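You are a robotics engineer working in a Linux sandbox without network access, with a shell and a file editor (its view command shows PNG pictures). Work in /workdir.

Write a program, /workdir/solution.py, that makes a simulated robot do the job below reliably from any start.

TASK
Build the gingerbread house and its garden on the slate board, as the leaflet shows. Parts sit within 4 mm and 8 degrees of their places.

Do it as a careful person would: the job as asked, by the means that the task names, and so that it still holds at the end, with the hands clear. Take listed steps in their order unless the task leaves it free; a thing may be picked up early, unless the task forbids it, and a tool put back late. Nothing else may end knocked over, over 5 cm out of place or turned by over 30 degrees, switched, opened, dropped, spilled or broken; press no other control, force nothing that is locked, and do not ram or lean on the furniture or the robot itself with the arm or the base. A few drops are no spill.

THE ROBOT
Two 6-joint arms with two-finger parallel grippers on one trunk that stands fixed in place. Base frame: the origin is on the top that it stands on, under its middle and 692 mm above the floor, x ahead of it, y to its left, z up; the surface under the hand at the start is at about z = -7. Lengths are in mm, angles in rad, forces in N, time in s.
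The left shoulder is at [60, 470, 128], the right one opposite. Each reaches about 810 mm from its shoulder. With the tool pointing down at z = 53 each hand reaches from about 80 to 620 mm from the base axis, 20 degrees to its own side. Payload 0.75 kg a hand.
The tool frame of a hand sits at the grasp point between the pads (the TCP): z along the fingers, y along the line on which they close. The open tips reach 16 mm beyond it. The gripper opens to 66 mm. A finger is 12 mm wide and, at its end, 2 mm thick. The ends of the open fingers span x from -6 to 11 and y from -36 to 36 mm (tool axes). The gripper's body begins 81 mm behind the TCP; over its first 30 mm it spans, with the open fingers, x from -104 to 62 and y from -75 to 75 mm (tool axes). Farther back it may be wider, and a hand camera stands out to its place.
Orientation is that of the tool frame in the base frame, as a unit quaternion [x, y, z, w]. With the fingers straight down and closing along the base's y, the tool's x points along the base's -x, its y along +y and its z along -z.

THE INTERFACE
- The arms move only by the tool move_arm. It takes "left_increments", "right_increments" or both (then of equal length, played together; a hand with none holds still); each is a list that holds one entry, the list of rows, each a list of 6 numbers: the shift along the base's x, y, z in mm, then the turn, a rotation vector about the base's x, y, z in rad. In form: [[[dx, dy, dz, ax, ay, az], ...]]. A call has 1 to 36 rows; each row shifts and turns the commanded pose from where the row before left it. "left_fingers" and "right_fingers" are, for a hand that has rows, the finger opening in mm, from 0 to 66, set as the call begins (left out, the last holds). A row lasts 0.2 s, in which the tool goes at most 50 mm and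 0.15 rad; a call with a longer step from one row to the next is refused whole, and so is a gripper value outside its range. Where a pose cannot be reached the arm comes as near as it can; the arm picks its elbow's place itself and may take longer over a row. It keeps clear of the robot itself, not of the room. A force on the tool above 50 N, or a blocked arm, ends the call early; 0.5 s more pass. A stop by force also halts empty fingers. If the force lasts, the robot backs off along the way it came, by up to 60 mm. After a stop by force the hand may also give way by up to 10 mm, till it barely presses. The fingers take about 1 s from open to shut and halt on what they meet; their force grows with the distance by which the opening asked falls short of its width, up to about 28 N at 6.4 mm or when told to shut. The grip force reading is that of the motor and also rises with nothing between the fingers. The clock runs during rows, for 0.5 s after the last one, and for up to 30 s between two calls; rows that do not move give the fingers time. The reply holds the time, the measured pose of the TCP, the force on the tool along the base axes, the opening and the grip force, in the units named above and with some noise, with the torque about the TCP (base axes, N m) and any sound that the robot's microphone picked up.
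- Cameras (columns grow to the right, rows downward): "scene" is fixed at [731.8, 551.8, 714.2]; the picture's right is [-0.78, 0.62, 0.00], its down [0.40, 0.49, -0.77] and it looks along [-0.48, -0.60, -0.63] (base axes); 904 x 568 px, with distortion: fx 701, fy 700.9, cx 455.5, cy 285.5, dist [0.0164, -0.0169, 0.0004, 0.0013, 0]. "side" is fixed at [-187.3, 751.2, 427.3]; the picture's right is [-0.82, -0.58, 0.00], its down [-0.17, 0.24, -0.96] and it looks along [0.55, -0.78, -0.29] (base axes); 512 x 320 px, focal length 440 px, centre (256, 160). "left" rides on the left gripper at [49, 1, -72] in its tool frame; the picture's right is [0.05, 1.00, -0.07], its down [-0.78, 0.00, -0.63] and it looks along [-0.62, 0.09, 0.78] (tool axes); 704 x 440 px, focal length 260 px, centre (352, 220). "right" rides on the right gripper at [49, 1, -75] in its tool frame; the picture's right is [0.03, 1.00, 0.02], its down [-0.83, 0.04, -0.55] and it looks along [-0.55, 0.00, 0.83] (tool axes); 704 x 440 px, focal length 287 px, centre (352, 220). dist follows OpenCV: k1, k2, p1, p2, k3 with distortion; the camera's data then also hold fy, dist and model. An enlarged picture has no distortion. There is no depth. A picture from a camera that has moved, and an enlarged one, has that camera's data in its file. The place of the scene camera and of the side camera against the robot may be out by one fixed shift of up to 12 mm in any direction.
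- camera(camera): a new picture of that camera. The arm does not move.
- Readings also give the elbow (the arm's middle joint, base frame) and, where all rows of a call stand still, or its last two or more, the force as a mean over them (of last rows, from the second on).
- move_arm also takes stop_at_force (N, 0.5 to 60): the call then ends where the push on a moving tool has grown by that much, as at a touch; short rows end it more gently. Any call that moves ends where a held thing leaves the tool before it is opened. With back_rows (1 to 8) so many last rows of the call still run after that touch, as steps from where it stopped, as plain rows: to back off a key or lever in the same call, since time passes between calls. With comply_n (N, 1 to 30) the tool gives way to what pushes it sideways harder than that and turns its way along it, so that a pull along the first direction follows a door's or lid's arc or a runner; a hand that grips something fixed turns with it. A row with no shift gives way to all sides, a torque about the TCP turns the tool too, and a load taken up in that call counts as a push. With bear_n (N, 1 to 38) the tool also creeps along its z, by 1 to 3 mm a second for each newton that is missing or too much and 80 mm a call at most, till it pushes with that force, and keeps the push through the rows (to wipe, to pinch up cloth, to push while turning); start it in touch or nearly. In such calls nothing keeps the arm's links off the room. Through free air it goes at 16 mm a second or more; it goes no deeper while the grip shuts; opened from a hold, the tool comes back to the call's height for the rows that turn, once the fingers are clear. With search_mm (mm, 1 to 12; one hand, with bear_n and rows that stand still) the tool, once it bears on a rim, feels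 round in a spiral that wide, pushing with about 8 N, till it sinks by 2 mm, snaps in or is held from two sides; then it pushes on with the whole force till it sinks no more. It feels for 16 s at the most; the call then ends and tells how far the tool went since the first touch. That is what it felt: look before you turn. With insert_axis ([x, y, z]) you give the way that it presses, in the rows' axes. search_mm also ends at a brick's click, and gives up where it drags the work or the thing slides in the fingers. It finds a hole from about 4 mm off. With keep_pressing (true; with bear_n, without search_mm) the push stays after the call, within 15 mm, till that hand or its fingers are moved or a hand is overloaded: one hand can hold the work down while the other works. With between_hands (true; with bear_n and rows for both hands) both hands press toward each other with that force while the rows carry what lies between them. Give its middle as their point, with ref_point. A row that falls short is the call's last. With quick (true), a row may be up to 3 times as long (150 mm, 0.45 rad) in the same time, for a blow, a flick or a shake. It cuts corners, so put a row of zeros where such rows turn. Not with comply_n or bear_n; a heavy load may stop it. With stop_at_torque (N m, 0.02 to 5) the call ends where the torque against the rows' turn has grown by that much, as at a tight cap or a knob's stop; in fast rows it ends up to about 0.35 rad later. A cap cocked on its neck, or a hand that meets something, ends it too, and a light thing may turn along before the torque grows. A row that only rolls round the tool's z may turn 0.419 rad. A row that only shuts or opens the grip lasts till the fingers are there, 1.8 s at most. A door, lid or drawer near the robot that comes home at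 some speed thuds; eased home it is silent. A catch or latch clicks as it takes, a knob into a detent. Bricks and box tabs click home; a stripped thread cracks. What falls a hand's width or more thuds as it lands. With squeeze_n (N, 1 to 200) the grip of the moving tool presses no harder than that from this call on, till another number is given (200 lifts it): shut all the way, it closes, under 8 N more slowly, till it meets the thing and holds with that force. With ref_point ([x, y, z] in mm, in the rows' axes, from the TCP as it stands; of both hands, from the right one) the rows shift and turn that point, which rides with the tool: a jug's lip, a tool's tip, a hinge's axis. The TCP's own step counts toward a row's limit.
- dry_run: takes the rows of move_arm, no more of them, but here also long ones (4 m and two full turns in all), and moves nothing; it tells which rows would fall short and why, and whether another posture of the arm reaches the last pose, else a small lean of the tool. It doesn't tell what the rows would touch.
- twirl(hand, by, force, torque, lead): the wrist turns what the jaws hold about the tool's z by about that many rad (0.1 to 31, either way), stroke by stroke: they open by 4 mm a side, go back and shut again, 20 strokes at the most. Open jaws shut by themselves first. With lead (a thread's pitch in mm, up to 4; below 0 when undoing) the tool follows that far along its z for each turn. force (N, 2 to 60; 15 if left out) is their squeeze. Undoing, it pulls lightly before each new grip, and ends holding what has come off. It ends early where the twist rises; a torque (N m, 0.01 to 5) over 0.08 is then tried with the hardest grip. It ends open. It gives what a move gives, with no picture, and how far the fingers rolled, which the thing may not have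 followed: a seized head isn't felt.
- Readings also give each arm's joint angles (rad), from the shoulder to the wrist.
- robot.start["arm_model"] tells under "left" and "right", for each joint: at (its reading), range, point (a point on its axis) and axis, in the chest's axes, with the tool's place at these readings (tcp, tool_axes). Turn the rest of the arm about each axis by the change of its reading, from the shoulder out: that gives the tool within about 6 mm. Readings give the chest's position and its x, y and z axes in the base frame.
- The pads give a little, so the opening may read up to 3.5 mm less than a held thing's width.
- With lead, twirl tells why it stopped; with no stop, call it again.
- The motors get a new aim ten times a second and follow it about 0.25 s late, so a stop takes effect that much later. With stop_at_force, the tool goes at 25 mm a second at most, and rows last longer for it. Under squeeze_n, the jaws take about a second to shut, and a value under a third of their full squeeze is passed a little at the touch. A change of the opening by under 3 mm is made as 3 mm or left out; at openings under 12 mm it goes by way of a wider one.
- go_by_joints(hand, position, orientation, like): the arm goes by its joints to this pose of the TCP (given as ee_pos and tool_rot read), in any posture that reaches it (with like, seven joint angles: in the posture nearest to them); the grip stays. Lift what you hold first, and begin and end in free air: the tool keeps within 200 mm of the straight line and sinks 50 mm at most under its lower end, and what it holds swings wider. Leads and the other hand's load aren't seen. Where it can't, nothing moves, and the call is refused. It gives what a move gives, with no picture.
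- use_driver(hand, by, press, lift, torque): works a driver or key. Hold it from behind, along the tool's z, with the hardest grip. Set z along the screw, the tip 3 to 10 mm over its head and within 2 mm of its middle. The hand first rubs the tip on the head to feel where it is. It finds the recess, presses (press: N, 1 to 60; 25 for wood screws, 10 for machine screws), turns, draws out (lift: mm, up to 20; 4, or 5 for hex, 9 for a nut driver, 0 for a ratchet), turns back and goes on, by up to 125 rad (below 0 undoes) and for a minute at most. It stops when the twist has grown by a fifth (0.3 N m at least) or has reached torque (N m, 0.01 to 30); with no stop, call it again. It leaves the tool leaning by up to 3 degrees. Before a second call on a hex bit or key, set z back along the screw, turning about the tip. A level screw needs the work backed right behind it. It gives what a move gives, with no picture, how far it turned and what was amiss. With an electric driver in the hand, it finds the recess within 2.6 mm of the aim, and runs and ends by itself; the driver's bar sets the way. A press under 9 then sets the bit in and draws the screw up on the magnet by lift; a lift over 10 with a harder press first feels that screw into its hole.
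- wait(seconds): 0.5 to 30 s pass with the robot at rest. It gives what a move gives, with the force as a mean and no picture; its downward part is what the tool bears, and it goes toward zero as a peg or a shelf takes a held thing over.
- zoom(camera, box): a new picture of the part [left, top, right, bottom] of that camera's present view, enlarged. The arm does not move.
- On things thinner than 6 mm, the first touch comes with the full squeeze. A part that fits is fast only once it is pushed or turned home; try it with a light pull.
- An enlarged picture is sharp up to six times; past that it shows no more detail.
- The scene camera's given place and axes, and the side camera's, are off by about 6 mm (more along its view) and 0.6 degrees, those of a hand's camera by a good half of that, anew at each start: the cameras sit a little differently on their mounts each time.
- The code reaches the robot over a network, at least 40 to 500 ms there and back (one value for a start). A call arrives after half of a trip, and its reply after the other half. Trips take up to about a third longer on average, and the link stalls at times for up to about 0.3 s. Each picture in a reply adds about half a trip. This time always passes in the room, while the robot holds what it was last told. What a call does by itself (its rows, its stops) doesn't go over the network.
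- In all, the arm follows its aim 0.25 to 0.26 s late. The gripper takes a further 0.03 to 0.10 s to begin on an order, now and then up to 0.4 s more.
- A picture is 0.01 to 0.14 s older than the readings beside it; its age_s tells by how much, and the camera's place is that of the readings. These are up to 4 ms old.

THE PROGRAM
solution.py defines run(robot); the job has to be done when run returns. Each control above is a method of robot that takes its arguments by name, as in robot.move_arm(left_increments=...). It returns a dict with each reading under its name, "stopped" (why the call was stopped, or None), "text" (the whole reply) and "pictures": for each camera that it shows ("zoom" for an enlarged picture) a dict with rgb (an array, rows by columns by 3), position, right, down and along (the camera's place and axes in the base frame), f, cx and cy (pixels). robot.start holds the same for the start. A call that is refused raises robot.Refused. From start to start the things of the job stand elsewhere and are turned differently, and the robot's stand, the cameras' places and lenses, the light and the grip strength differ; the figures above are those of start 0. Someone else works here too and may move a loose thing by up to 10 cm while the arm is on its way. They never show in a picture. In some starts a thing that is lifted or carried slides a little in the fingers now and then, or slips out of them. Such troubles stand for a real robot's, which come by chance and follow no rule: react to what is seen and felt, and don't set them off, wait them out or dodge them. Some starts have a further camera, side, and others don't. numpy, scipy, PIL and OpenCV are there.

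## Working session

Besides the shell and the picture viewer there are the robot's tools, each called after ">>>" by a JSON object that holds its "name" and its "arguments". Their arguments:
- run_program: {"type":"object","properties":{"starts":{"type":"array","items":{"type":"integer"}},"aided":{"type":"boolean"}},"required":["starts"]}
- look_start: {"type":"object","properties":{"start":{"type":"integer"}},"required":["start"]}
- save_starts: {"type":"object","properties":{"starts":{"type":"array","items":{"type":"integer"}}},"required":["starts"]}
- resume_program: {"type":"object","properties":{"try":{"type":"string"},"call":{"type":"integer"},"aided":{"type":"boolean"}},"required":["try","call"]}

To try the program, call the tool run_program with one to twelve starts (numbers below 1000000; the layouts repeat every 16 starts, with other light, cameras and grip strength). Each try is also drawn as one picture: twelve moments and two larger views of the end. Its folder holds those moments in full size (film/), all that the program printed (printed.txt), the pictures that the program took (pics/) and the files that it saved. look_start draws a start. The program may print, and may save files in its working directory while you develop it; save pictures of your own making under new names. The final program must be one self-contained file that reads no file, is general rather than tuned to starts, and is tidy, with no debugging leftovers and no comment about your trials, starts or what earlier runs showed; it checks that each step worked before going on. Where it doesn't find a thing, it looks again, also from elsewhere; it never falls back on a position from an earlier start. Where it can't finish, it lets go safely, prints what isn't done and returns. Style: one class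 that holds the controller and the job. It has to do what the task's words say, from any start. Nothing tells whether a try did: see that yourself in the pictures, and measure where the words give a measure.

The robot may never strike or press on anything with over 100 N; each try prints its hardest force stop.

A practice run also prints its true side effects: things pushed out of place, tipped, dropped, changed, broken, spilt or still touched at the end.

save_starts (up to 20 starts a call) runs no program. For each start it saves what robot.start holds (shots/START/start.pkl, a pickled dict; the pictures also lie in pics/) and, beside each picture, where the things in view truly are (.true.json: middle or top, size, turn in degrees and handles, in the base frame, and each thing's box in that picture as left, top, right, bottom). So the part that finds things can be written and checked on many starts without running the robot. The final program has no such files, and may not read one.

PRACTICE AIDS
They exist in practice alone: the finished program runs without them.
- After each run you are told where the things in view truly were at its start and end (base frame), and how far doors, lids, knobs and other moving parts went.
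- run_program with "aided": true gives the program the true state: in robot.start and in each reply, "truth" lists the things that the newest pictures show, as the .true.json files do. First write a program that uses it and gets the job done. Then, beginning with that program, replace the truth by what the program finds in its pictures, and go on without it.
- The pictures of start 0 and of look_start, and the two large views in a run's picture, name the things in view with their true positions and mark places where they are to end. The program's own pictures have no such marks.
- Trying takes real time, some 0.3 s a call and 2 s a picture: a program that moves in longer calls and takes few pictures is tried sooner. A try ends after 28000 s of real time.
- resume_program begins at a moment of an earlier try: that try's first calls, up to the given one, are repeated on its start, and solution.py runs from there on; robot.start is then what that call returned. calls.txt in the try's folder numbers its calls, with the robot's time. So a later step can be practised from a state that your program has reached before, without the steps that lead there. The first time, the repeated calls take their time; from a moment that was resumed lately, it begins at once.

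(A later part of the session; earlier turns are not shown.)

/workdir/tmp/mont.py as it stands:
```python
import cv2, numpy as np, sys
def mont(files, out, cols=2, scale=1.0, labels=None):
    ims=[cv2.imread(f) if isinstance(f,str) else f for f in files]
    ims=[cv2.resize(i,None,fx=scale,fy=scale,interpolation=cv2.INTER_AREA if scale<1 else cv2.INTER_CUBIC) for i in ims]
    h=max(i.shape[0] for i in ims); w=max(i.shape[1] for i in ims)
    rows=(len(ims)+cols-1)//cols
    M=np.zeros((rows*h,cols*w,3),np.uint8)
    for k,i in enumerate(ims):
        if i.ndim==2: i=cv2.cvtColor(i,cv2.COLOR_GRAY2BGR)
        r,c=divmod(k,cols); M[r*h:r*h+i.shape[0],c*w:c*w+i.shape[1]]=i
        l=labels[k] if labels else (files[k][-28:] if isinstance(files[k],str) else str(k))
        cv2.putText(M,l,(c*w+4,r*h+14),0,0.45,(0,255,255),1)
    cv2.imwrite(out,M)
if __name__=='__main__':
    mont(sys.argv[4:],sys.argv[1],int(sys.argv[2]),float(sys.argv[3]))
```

```bash
cd /workdir; ls runs/004_start0; cat runs/004_start0/printed.txt | head -62
```

```text
calls.txt
film
film.png
log.pkl
pics
printed.txt
solution.py
/workdir/runs/004_start0 2
0.8 1.9 right [ 300 -330  260] [4.3 2.5 0.2] [-0.23  0.34  0.11] [8.8, 6.1, 4.0] 66.0 None
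1.9 4.6 left [300 330 260] [ 3.1 -3.6  3.6] [-0.11  0.34  0.  ] [9.0, -6.6, 4.0] 66.0 None
7.2 10.1 left [250 -20 180] [ 2.5 -0.8  1. ] [-0.19 -0.55  0.27] [-8.3, 15.6, -4.7] 66.0 None
9.9 12.1 left [230 -30 120] [  1.3   1.  -15.8] [1.89 0.51 0.33] [10.5, -23.6, 3.3] 66.0 None
12.0 16.4 left [300   0 160] [ -0.5  -0.3 -12. ] [1.28 2.03 0.1 ] [3.2, -7.5, 0.6] 66.0 None
13.6 18.5 left [280  30 120] [ -1.7  -0.3 -11.1] [ 1.48  2.18 -0.19] [8.3, -14.7, 1.2] 66.0 None
15.1 21.6 left [340 -20 150] [-4.9  6.5 -2.5] [-1.46  3.36  5.99] [-3.3, 9.3, -1.5] 66.0 None
16.3 22.8 left [250 -20 150] [81.6  7.7 -2.9] [ -3.66   0.99 -96.11] [-2.0, 3.9, 1.0] 66.0 None
17.8 25.8 left [230 -30 130] [ 78.9   7.8 -21.6] [  8.65 -30.85 -90.59] [7.9, -18.9, 1.9] 66.0 None
18.9 27.6 left [260 -40 140] [58.9 15.9 -9.9] [  -2.5   -18.56 -117.74] [-2.7, 6.4, 0.5] 66.0 None
20.7 30.4 left [200. -20.  90.] [ 60.5  19.6 -25.4] [  26.65  -10.36 -115.44] [4.4, -18.1, -1.1] 30.0 None
22.0 32.9 left [200. -20.  90.] [ 60.3  20.1 -25.3] [  26.93  -10.08 -115.58] [2.3, -4.1, -3.9] 6.0 None
23.9 35.5 left [200. -20.  90.] [ 60.4  19.7 -25.8] [  26.95  -10.36 -115.66] [4.9, -18.4, -0.7] 0.0 None
25.3 38.3 left [200. -20.  90.] [ 60.1  20.  -25.7] [  26.93  -10.22 -115.58] [4.1, -12.4, -2.9] 66.0 None
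26.5 39.8 left [201. -20.  90.] [ 59.1  20.  -25.7] [  26.93  -10.22 -115.58] [2.3, -11.0, -2.8] 66.0 None
27.3 41.2 left [202. -20.  90.] [ 58.1  20.  -25.7] [  26.93  -10.22 -115.58] [1.4, -4.6, -4.3] 66.0 None
28.2 42.6 left [203. -20.  90.] [ 57.3  20.  -25.7] [  26.93  -10.22 -115.58] [0.3, -3.1, -4.7] 66.0 None
29.1 44.0 left [204. -20.  90.] [ 57.1  20.5 -25.7] [  26.93  -10.22 -115.58] [-1.2, 3.4, -4.2] 66.0 None
30.2 45.5 left [205. -20.  90.] [ 56.8  20.7 -25.7] [  26.93  -10.22 -115.58] [-0.5, 1.7, -5.5] 66.0 None
31.1 46.9 left [206. -20.  90.] [ 55.9  20.3 -25.4] [  26.93  -10.22 -115.58] [-2.8, 4.4, -5.3] 66.0 None
32.1 48.4 left [205. -20.  90.] [ 56.9  20.3 -25.3] [  26.93  -10.22 -115.58] [-1.5, 4.6, -4.7] 66.0 None
33.1 49.8 left [204. -20.  90.] [ 57.9  20.3 -25.3] [  26.93  -10.22 -115.58] [0.3, 0.5, -4.5] 66.0 None
34.3 51.3 left [203. -20.  90.] [ 58.9  20.3 -25.3] [  26.93  -10.22 -115.58] [0.7, -1.3, -3.9] 66.0 None
35.3 52.8 left [202. -20.  90.] [ 59.6  20.2 -25.3] [  26.93  -10.22 -115.58] [1.7, -2.8, -3.3] 66.0 None
36.2 54.2 left [201. -20.  90.] [ 59.5  19.9 -25.4] [  26.95  -10.36 -115.66] [2.3, -5.8, -3.7] 66.0 None
37.2 55.7 left [200. -20.  90.] [ 59.8  19.5 -25.4] [  26.95  -10.36 -115.66] [1.5, -3.7, -3.7] 66.0 None
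38.5 57.2 left [199. -20.  90.] [ 60.6  19.4 -25.4] [  26.95  -10.36 -115.66] [2.5, -8.9, -4.1] 66.0 None
39.4 58.6 left [198. -20.  90.] [ 60.4  18.7 -25.2] [  26.81  -10.5  -115.67] [2.9, -9.4, -4.5] 66.0 None
40.3 60.1 left [198. -19.  90.] [ 60.2  17.7 -24.6] [  26.8   -10.64 -115.51] [4.5, -17.3, -1.5] 66.0 None
41.2 61.5 left [198. -18.  90.] [ 59.8  18.7 -25. ] [  26.94  -10.36 -115.51] [5.0, -17.8, -0.9] 66.0 None
42.4 62.9 left [198. -17.  90.] [ 59.8  18.4 -23.7] [  26.94  -10.36 -115.51] [3.6, -17.3, -1.0] 66.0 None
43.3 64.3 left [198. -16.  90.] [ 59.6  18.5 -23.3] [  26.94  -10.36 -115.51] [3.7, -17.6, -1.2] 66.0 None
44.2 65.8 left [198. -15.  90.] [ 59.6  17.5 -23.3] [  26.94  -10.36 -115.51] [3.7, -18.2, -2.2] 66.0 None
45.2 67.3 left [198. -14.  90.] [ 59.3  17.6 -24.3] [  26.81  -10.5  -115.52] [4.2, -17.4, -0.8] 66.0 None
46.4 68.8 left [198. -15.  90.] [ 59.3  18.6 -24.3] [  26.81  -10.5  -115.52] [4.5, -17.9, -1.4] 66.0 None
47.3 70.2 left [198. -16.  90.] [ 59.2  19.6 -24.3] [  26.81  -10.5  -115.52] [2.3, -4.7, -3.5] 66.0 None
48.3 71.7 left [198. -17.  90.] [ 59.   20.5 -24.3] [  26.81  -10.5  -115.67] [0.9, 0.4, -3.5] 66.0 None
49.2 73.2 left [198. -18.  90.] [ 59.1  20.8 -23.4] [  26.8   -10.64 -115.51] [-0.3, 6.2, -4.8] 66.0 None
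50.4 74.7 left [198. -19.  90.] [ 59.3  20.5 -21.1] [  26.8   -10.78 -115.5 ] [-1.4, 7.9, -5.4] 66.0 None
51.4 76.1 left [198. -20.  90.] [ 59.6  20.6 -19.5] [  26.8   -11.05 -115.33] [-0.8, 8.2, -4.3] 66.0 None
52.3 77.6 left [198. -21.  90.] [ 59.8  20.  -17.3] [  26.77  -11.31 -115.22] [-1.2, 11.2, -3.0] 66.0 None
53.3 79.0 left [198. -22.  90.] [ 59.8  21.  -17.3] [  26.77  -11.31 -115.22] [-1.4, 11.3, -3.4] 66.0 None
54.5 80.5 left [198. -22.  91.] [ 60.1  20.2 -16.6] [  26.65  -11.46 -115.17] [-2.5, 10.4, -3.3] 66.0 None
55.4 82.0 left [198. -22.  92.] [ 60.4  19.4 -15.7] [  26.63  -11.59 -115.06] [-2.3, 11.9, -3.1] 66.0 None
56.3 83.4 left [198. -22.  93.] [ 60.4  19.4 -16.7] [  26.63  -11.59 -115.22] [-1.0, 8.2, -2.6] 66.0 None
57.4 84.8 left [198. -22.  94.] [ 60.3  19.9 -17.7] [  26.77  -11.45 -115.21] [-0.8, 8.8, -4.0] 66.0 None
58.6 86.3 left [198. -22.  95.] [ 60.1  20.1 -18. ] [  26.8   -11.33 -115.47] [-1.3, 9.5, -4.5] 66.0 None
59.6 87.8 left [198. -22.  96.] [ 60.1  20.3 -18.6] [  26.93  -11.19 -115.46] [-1.1, 8.9, -4.1] 66.0 None
60.5 89.3 left [198. -22.  95.] [ 60.3  19.8 -17.2] [  26.93  -11.19 -115.46] [-2.1, 8.4, -3.0] 66.0 None
61.5 90.7 left [198. -22.  94.] [ 60.3  19.7 -16.2] [  26.93  -11.19 -115.46] [-1.8, 6.7, -1.9] 66.0 None
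62.7 92.2 left [198. -22.  93.] [ 60.3  19.4 -15.2] [  26.93  -11.32 -115.46] [0.4, -1.8, -0.2] 66.0 None
63.6 93.7 left [198. -22.  92.] [ 60.5  19.2 -14.3] [  26.82  -11.47 -115.56] [-0.5, 0.4, 0.4] 66.0 None
64.7 95.2 left [198. -22.  91.] [ 60.5  18.9 -13.3] [  26.82  -11.61 -115.55] [0.3, 0.9, -0.3] 66.0 None
65.7 96.6 left [198. -22.  90.] [ 60.6  18.3 -12.2] [  26.66  -11.74 -115.47] [1.6, -4.9, 1.6] 66.0 None
66.9 98.0 left [198. -22.  89.] [ 60.7  17.8 -11.2] [  26.66  -11.88 -115.46] [0.0, -1.4, 1.6] 66.0 None
67.9 99.5 left [198. -22.  88.] [ 60.6  17.5 -10.3] [  26.52  -12.02 -115.47] [0.1, -3.3, 2.2] 66.0 None
70.0 103.8 left [300 330 260] [ 59.5  14.  -15.3] [  25.13  -11.32 -115.86] [-0.4, -1.5, -7.5] 66.0 None
71.7 107.1 right [250 -20 180] [ 2.4 -1.9 -0.5] [-0.29 -0.55 -0.3 ] [-10.4, -17.8, -6.6] 66.0 None
73.0 109.2 right [230 -30 120] [  0.4  -1.6 -12.9] [-1.64  0.4  -0.13] [6.6, 13.4, 0.5] 66.0 None
75.3 113.5 right [300 -60 160] [-1.   1.  -7.5] [-0.87  1.6  -0.3 ] [3.0, 5.1, 1.0] 66.0 None
76.6 115.5 right [280 -90 120] [-0.6  0.  -9.1] [-1.08  1.92  0.33] [6.7, 12.6, 0.6] 66.0 None
```

View /workdir/runs/004_start0/film.png

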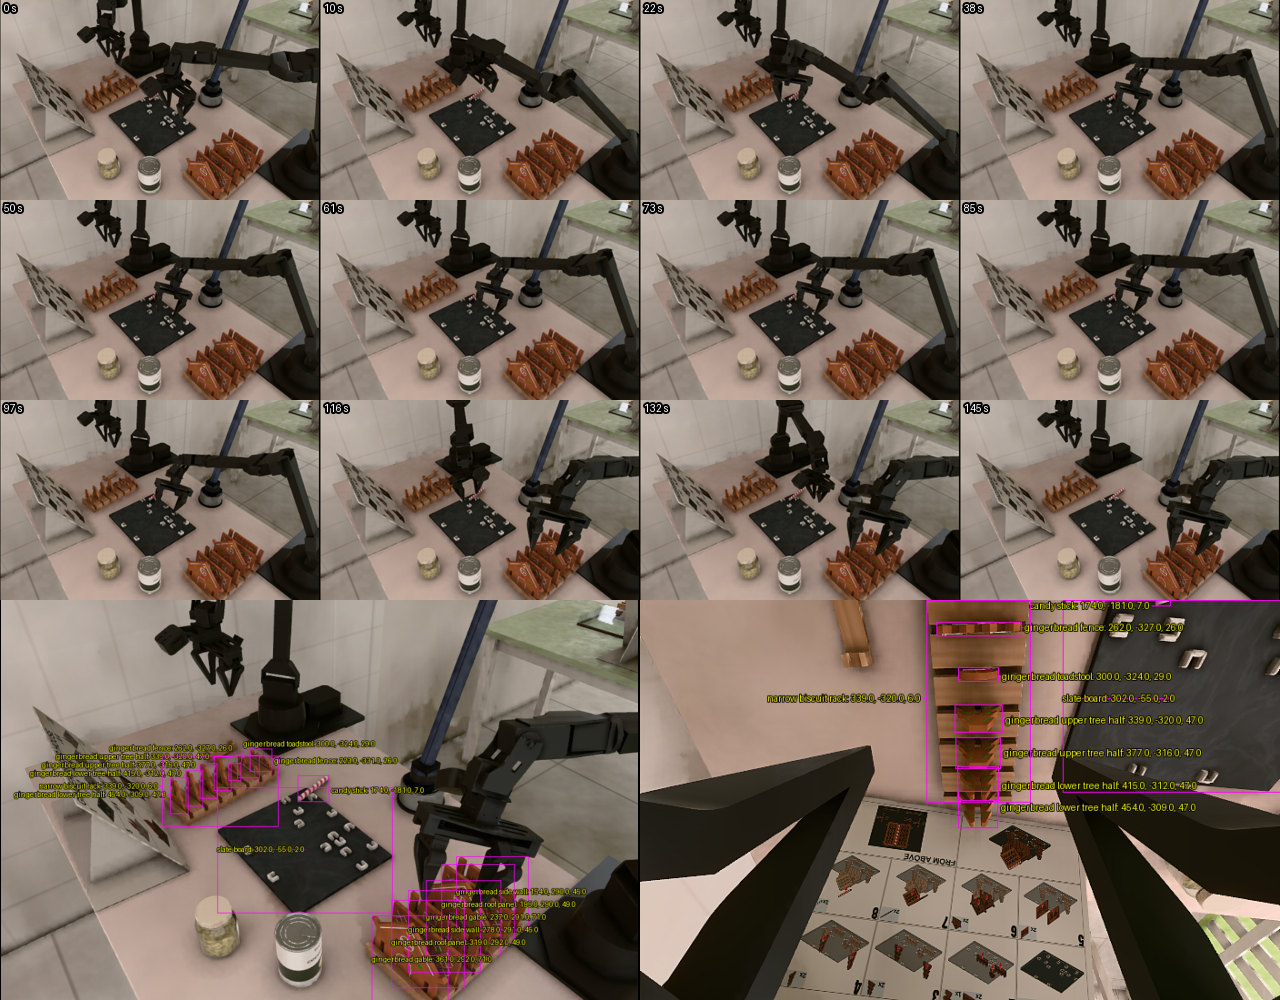

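```bash
cd /workdir; ls runs/004_start0/pics/*.png | tr '\n' ' ' | sed 's#runs/004_start0/pics/##g'; P=runs/004_start0/pics; python3 tmp/mont.py tmp/a.png 3 0.9 $P/006_left.png $P/008_left.png $P/010_left.png $P/061_right.png $P/063_right.png $P/065_right.png $P/069_right.png $P/070_right.png $P/071_zoom.png $P/072_right.png $P/073_right.png $P/016_zoom.png;  python3 tmp/mont.py tmp/b.png 2 1 $P/00{2,3,4,5}_zoom.png
```

```text
000_left.png 000_right.png 000_scene.png 000_side.png 003_scene.png 004_zoom.png 005_zoom.png 006_zoom.png 007_zoom.png 010_left.png 012_left.png 015_left.png 017_left.png 020_left.png 022_left.png 024_left.png 027_left.png 029_left.png 032_left.png 033_zoom.png 035_left.png 038_left.png 040_left.png 042_left.png 044_left.png 047_left.png 049_left.png 051_left.png 053_left.png 056_left.png 058_left.png 060_left.png 062_left.png 065_left.png 067_left.png 069_left.png 071_left.png 074_left.png 076_left.png 078_left.png 080_left.png 083_left.png 085_left.png 087_left.png 089_left.png 092_left.png 094_left.png 096_left.png 098_left.png 101_left.png 103_left.png 105_left.png 107_left.png 110_left.png 112_left.png 114_left.png 116_left.png 119_left.png 121_left.png 123_left.png 125_left.png 128_left.png 130_left.png 132_left.png 136_right.png 138_right.png 141_right.png 144_right.png 146_right.png 149_right.png 151_right.png 153_right.png 156_right.png 158_right.png 159_zoom.png 161_right.png 164_right.png [ WARN:0@0.010] global loadsave.cpp:275 findDecoder imread_('runs/004_start0/pics/006_left.png'): can't open/read file: check file path/integrity
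[ WARN:0@0.010] global loadsave.cpp:275 findDecoder imread_('runs/004_start0/pics/008_left.png'): can't open/read file: check file path/integrity
[ WARN:0@0.021] global loadsave.cpp:275 findDecoder imread_('runs/004_start0/pics/061_right.png'): can't open/read file: check file path/integrity
[ WARN:0@0.021] global loadsave.cpp:275 findDecoder imread_('runs/004_start0/pics/063_right.png'): can't open/read file: check file path/integrity
[ WARN:0@0.021] global loadsave.cpp:275 findDecoder imread_('runs/004_start0/pics/065_right.png'): can't open/read file: check file path/integrity
[ WARN:0@0.021] global loadsave.cpp:275 findDecoder imread_('runs/004_start0/pics/069_right.png'): can't open/read file: check file path/integrity
[ WARN:0@0.021] global loadsave.cpp:275 findDecoder imread_('runs/004_start0/pics/070_right.png'): can't open/read file: check file path/integrity
[ WARN:0@0.021] global loadsave.cpp:275 findDecoder imread_('runs/004_start0/pics/071_zoom.png'): can't open/read file: check file path/integrity
[ WARN:0@0.021] global loadsave.cpp:275 findDecoder imread_('runs/004_start0/pics/072_right.png'): can't open/read file: check file path/integrity
[ WARN:0@0.021] global loadsave.cpp:275 findDecoder imread_('runs/004_start0/pics/073_right.png'): can't open/read file: check file path/integrity
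[ WARN:0@0.021] global loadsave.cpp:275 findDecoder imread_('runs/004_start0/pics/016_zoom.png'): can't open/read file: check file path/integrity
Traceback (most recent call last):
  File "/workdir/tmp/mont.py", line 15, in <module>
    mont(sys.argv[4:],sys.argv[1],int(sys.argv[2]),float(sys.argv[3]))
    ~~~~^^^^^^^^^^^^^^^^^^^^^^^^^^^^^^^^^^^^^^^^^^^^^^^^^^^^^^^^^^^^^^
  File "/workdir/tmp/mont.py", line 4, in mont
    ims=[cv2.resize(i,None,fx=scale,fy=scale,interpolation=cv2.INTER_AREA if scale<1 else cv2.INTER_CUBIC) for i in ims]
         ~~~~~~~~~~^^^^^^^^^^^^^^^^^^^^^^^^^^^^^^^^^^^^^^^^^^^^^^^^^^^^^^^^^^^^^^^^^^^^^^^^^^^^^^^^^^^^^^^
cv2.error: OpenCV(4.12.0) /io/opencv/modules/imgproc/src/resize.cpp:4208: error: (-215:Assertion failed) !ssize.empty() in function 'resize'

[ WARN:0@0.008] global loadsave.cpp:275 findDecoder imread_('runs/004_start0/pics/002_zoom.png'): can't open/read file: check file path/integrity
[ WARN:0@0.008] global loadsave.cpp:275 findDecoder imread_('runs/004_start0/pics/003_zoom.png'): can't open/read file: check file path/integrity
Traceback (most recent call last):
  File "/workdir/tmp/mont.py", line 15, in <module>
    mont(sys.argv[4:],sys.argv[1],int(sys.argv[2]),float(sys.argv[3]))
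    ~~~~^^^^^^^^^^^^^^^^^^^^^^^^^^^^^^^^^^^^^^^^^^^^^^^^^^^^^^^^^^^^^^
  File "/workdir/tmp/mont.py", line 4, in mont
    ims=[cv2.resize(i,None,fx=scale,fy=scale,interpolation=cv2.INTER_AREA if scale<1 else cv2.INTER_CUBIC) for i in ims]
         ~~~~~~~~~~^^^^^^^^^^^^^^^^^^^^^^^^^^^^^^^^^^^^^^^^^^^^^^^^^^^^^^^^^^^^^^^^^^^^^^^^^^^^^^^^^^^^^^^
cv2.error: OpenCV(4.12.0) /io/opencv/modules/imgproc/src/resize.cpp:4208: error: (-215:Assertion failed) !ssize.empty() in function 'resize'
```

View /workdir/tmp/a.png

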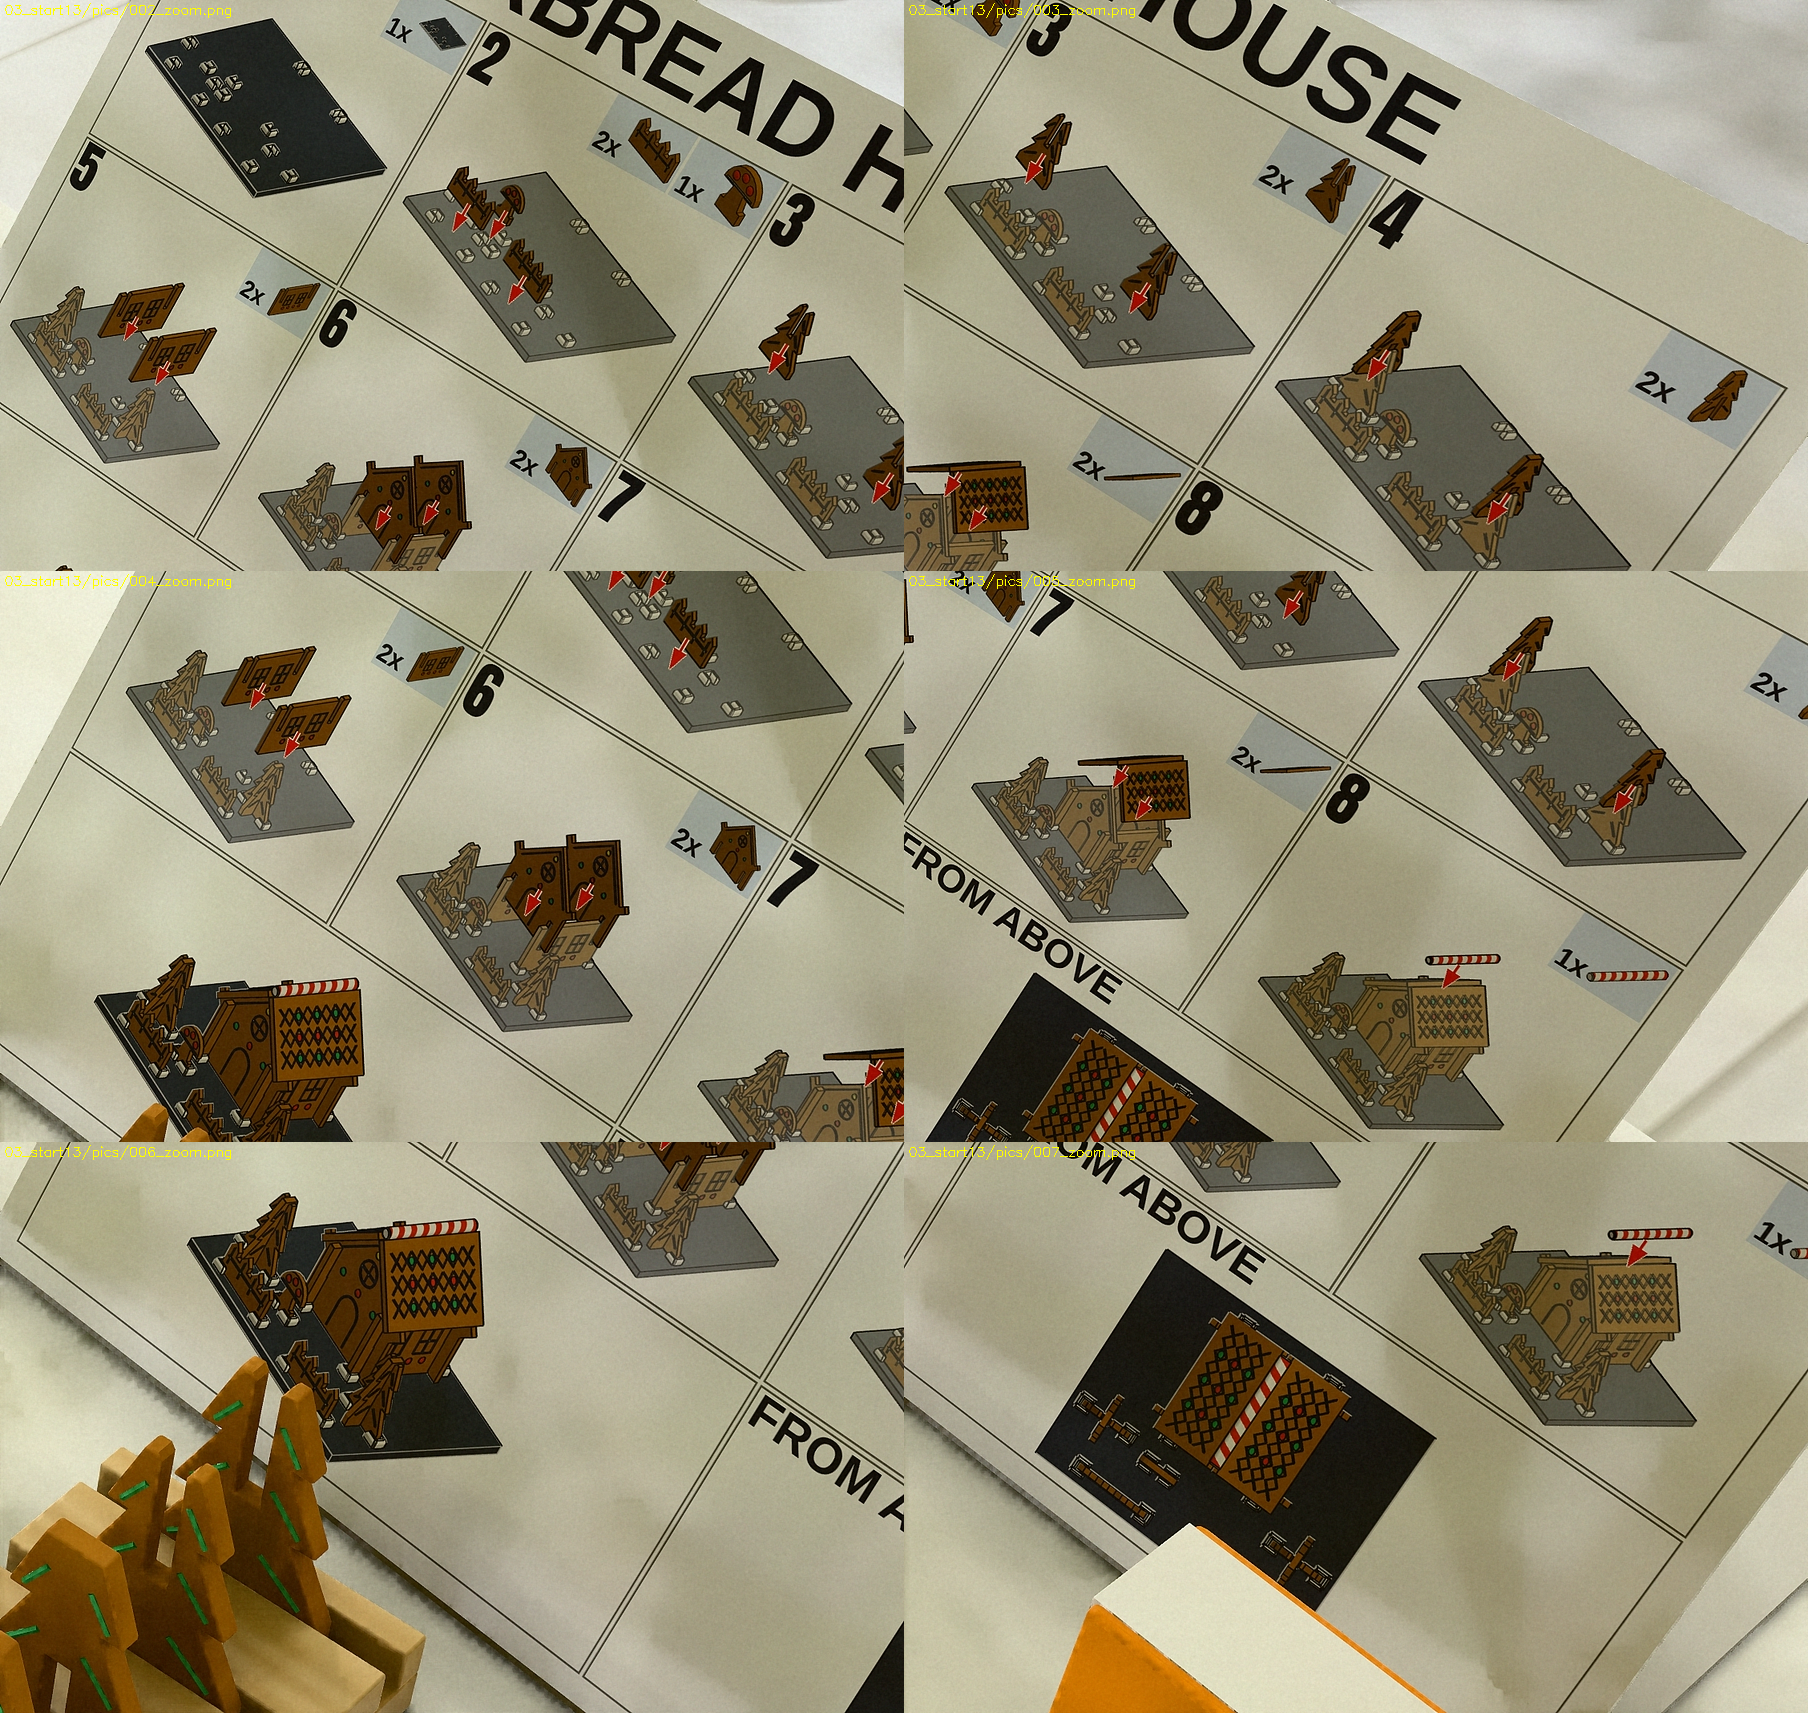

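View /workdir/tmp/b.png

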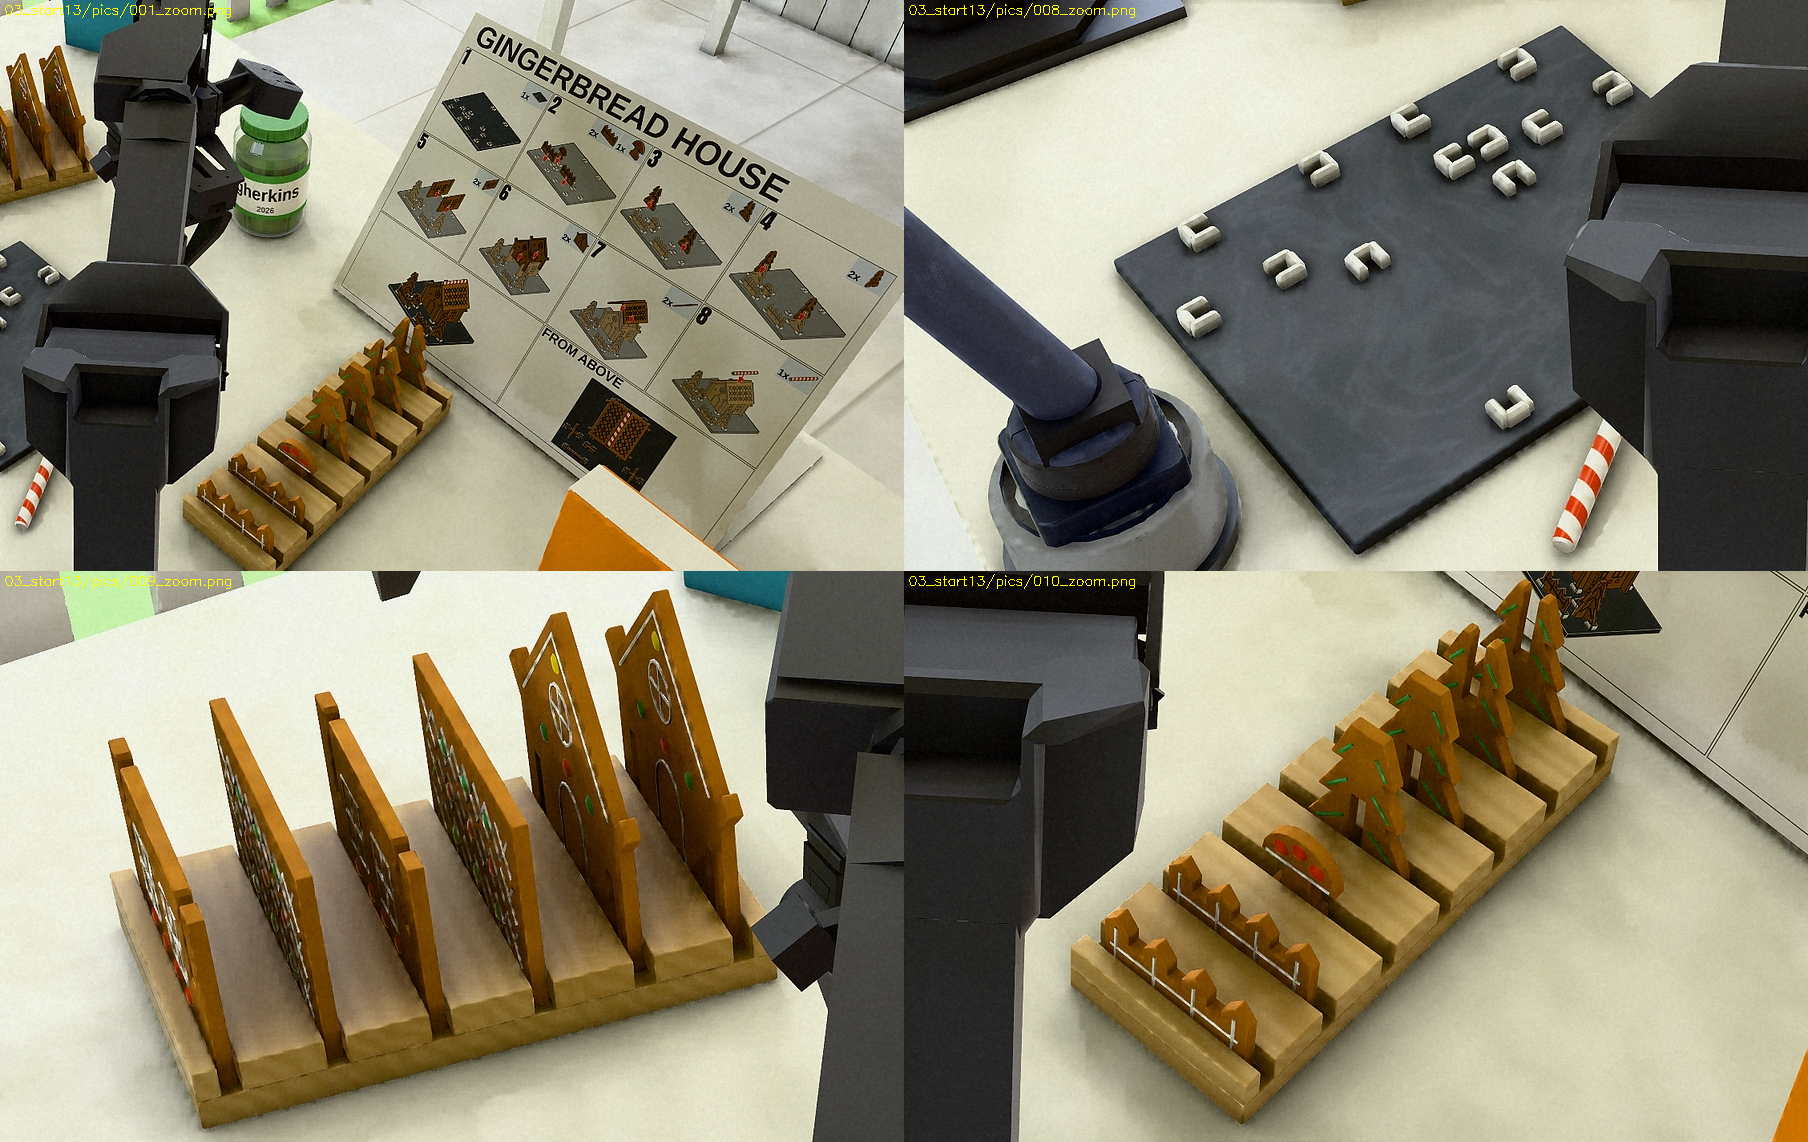

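```bash
cd /workdir; rm tmp/a.png tmp/b.png; P=runs/004_start0/pics; python3 tmp/mont.py tmp/a.png 3 0.9 $P/010_left.png $P/017_left.png $P/136_right.png $P/141_right.png $P/146_right.png $P/156_right.png $P/158_right.png $P/159_zoom.png $P/164_right.png
```

```text
(no output)
```

View /workdir/tmp/a.png

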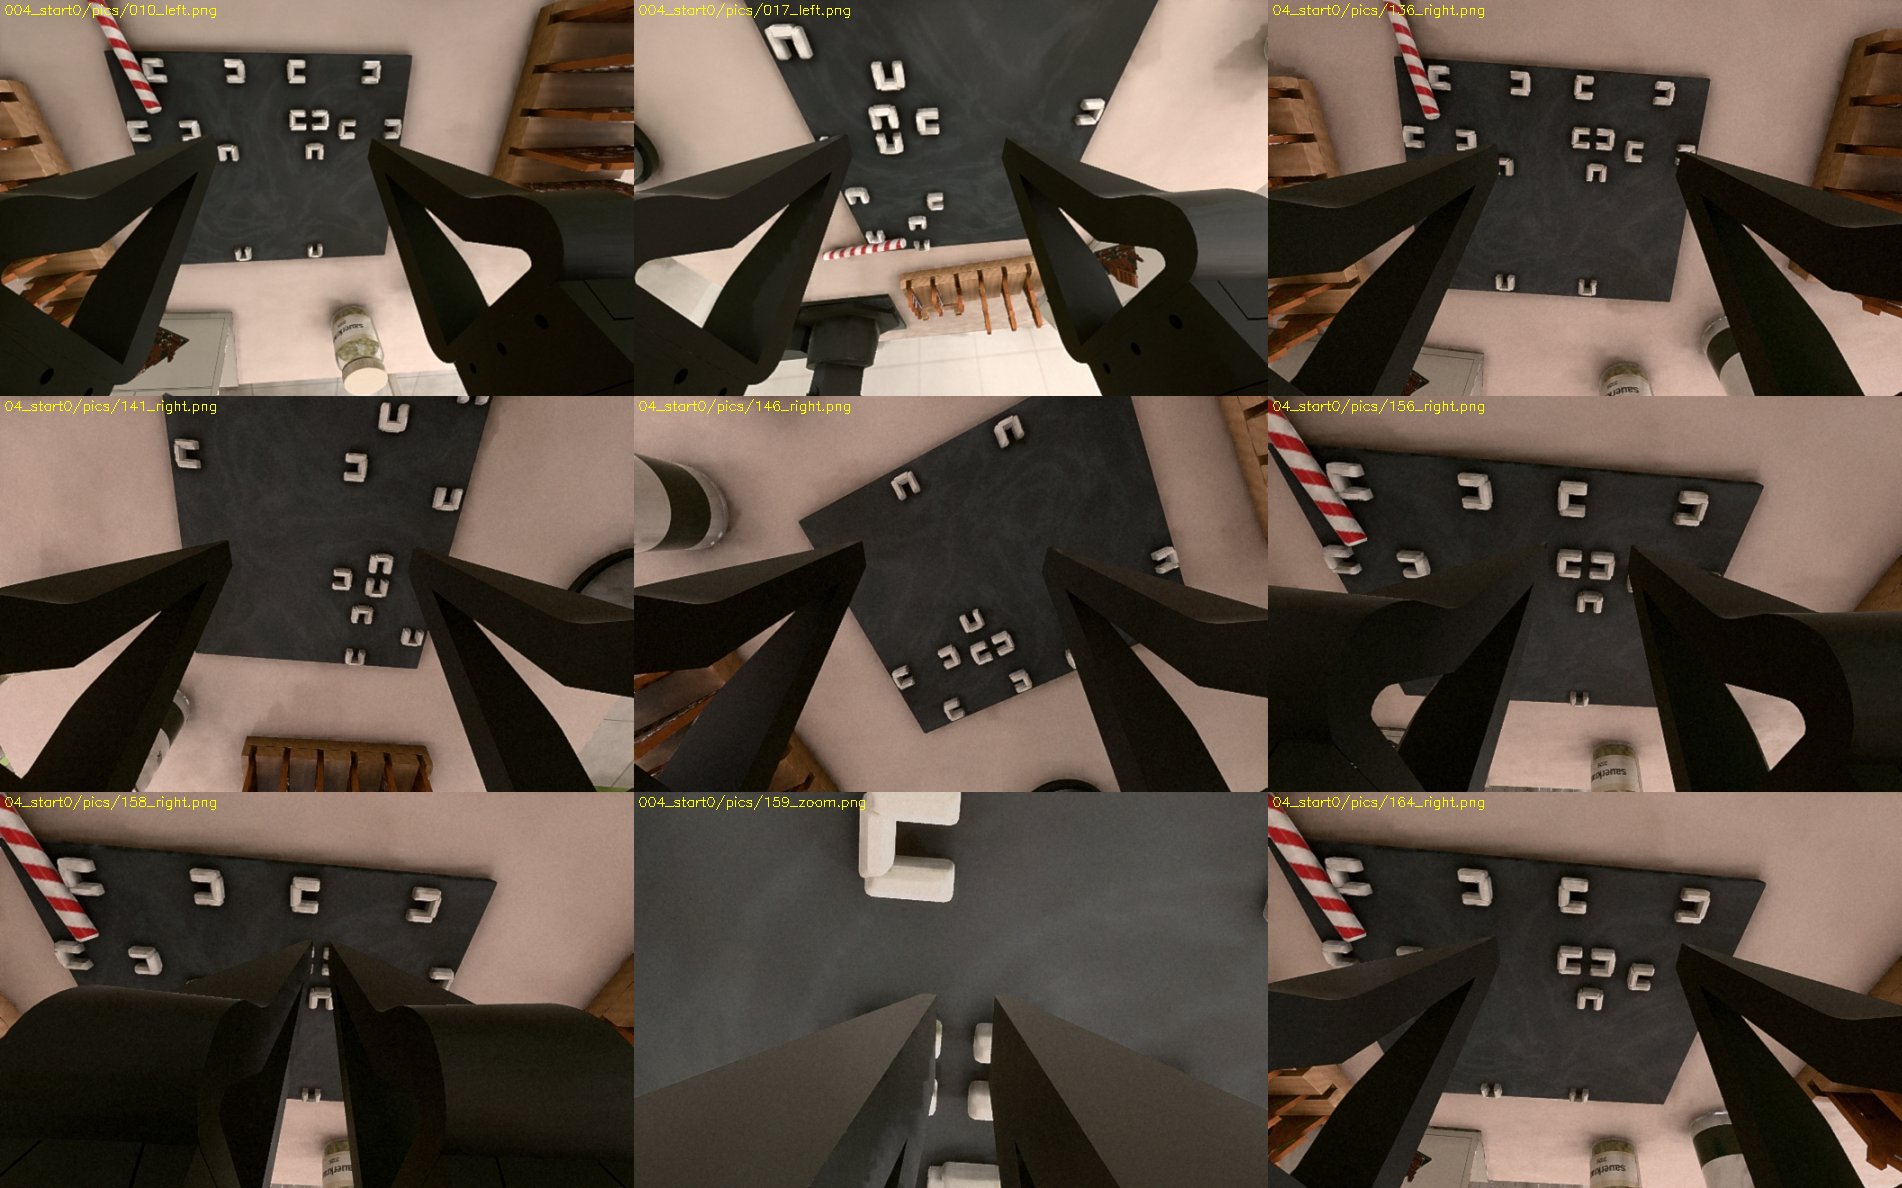

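```bash
cd /workdir; cat > tmp/u.py <<'E'
import cv2, json, numpy as np, sys
sys.path.insert(0,'/workdir/tmp')
from mont import mont
def load(p):
    c=json.load(open(p.replace('.png','.json')))
    for k in('position','right','down','along'): c[k]=np.array(c[k])
    c['rgb']=cv2.imread(p)[:,:,::-1].copy()
    return c
def proj(c,P):
    d=P-c['position']; z=d@c['along']
    return np.stack([c['f']*(d@c['right'])/z+c['cx'],c['f']*(d@c['down'])/z+c['cy']],-1)
def rect(c,o,ex,ey,xr,yr,k=4,grid=10,off=0.5):
    xs=np.arange(xr[0],xr[1],1/k); ys=np.arange(yr[1],yr[0],-1/k)
    P=np.array(o)+xs[None,:,None]*np.array(ex)+ys[:,None,None]*np.array(ey)
    uv=(proj(c,P)-off).astype(np.float32)
    im=cv2.remap(c['rgb'][:,:,::-1],uv[...,0],uv[...,1],cv2.INTER_CUBIC)
    if grid:
        ov=im.copy()
        for x in range(int(np.ceil(xr[0]/grid))*grid,int(xr[1]),grid):
            u=int(round((x-xr[0])*k)); cv2.line(ov,(u,0),(u,im.shape[0]),(255,255,0),1)
        for y in range(int(np.ceil(yr[0]/grid))*grid,int(yr[1]),grid):
            v=int(round((yr[1]-y)*k)); cv2.line(ov,(0,v),(im.shape[1],v),(255,255,0),1)
        im=cv2.addWeighted(im,0.8,ov,0.2,0)
        for x in range(int(np.ceil(xr[0]/grid))*grid,int(xr[1]),grid):
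            cv2.putText(im,str(x),(int((x-xr[0])*k)-10,10),0,0.35,(255,255,0))
        for y in range(int(np.ceil(yr[0]/grid))*grid,int(yr[1]),grid):
            cv2.putText(im,str(y),(0,int((yr[1]-y)*k)+4),0,0.35,(255,255,0))
    return im
E
python3 - <<'E'
import sys; sys.path.insert(0,'tmp')
from u import *
c=load('runs/004_start0/pics/004_zoom.png'); print(c['f'],c['cx'],c['cy'])
s=289/300
g=cv2.cvtColor(c['rgb'],cv2.COLOR_RGB2GRAY)
im=rect(c,[302,-55,11],[0,-s,0],[s,0,0],(-170,170),(-145,145),4)
cv2.imwrite('tmp/a.png',im)
mont(['runs/004_start0/pics/005_zoom.png','runs/004_start0/pics/033_zoom.png'],'tmp/b.png',2,1)
E
```

```text
2106.8 528.8 76.7
```

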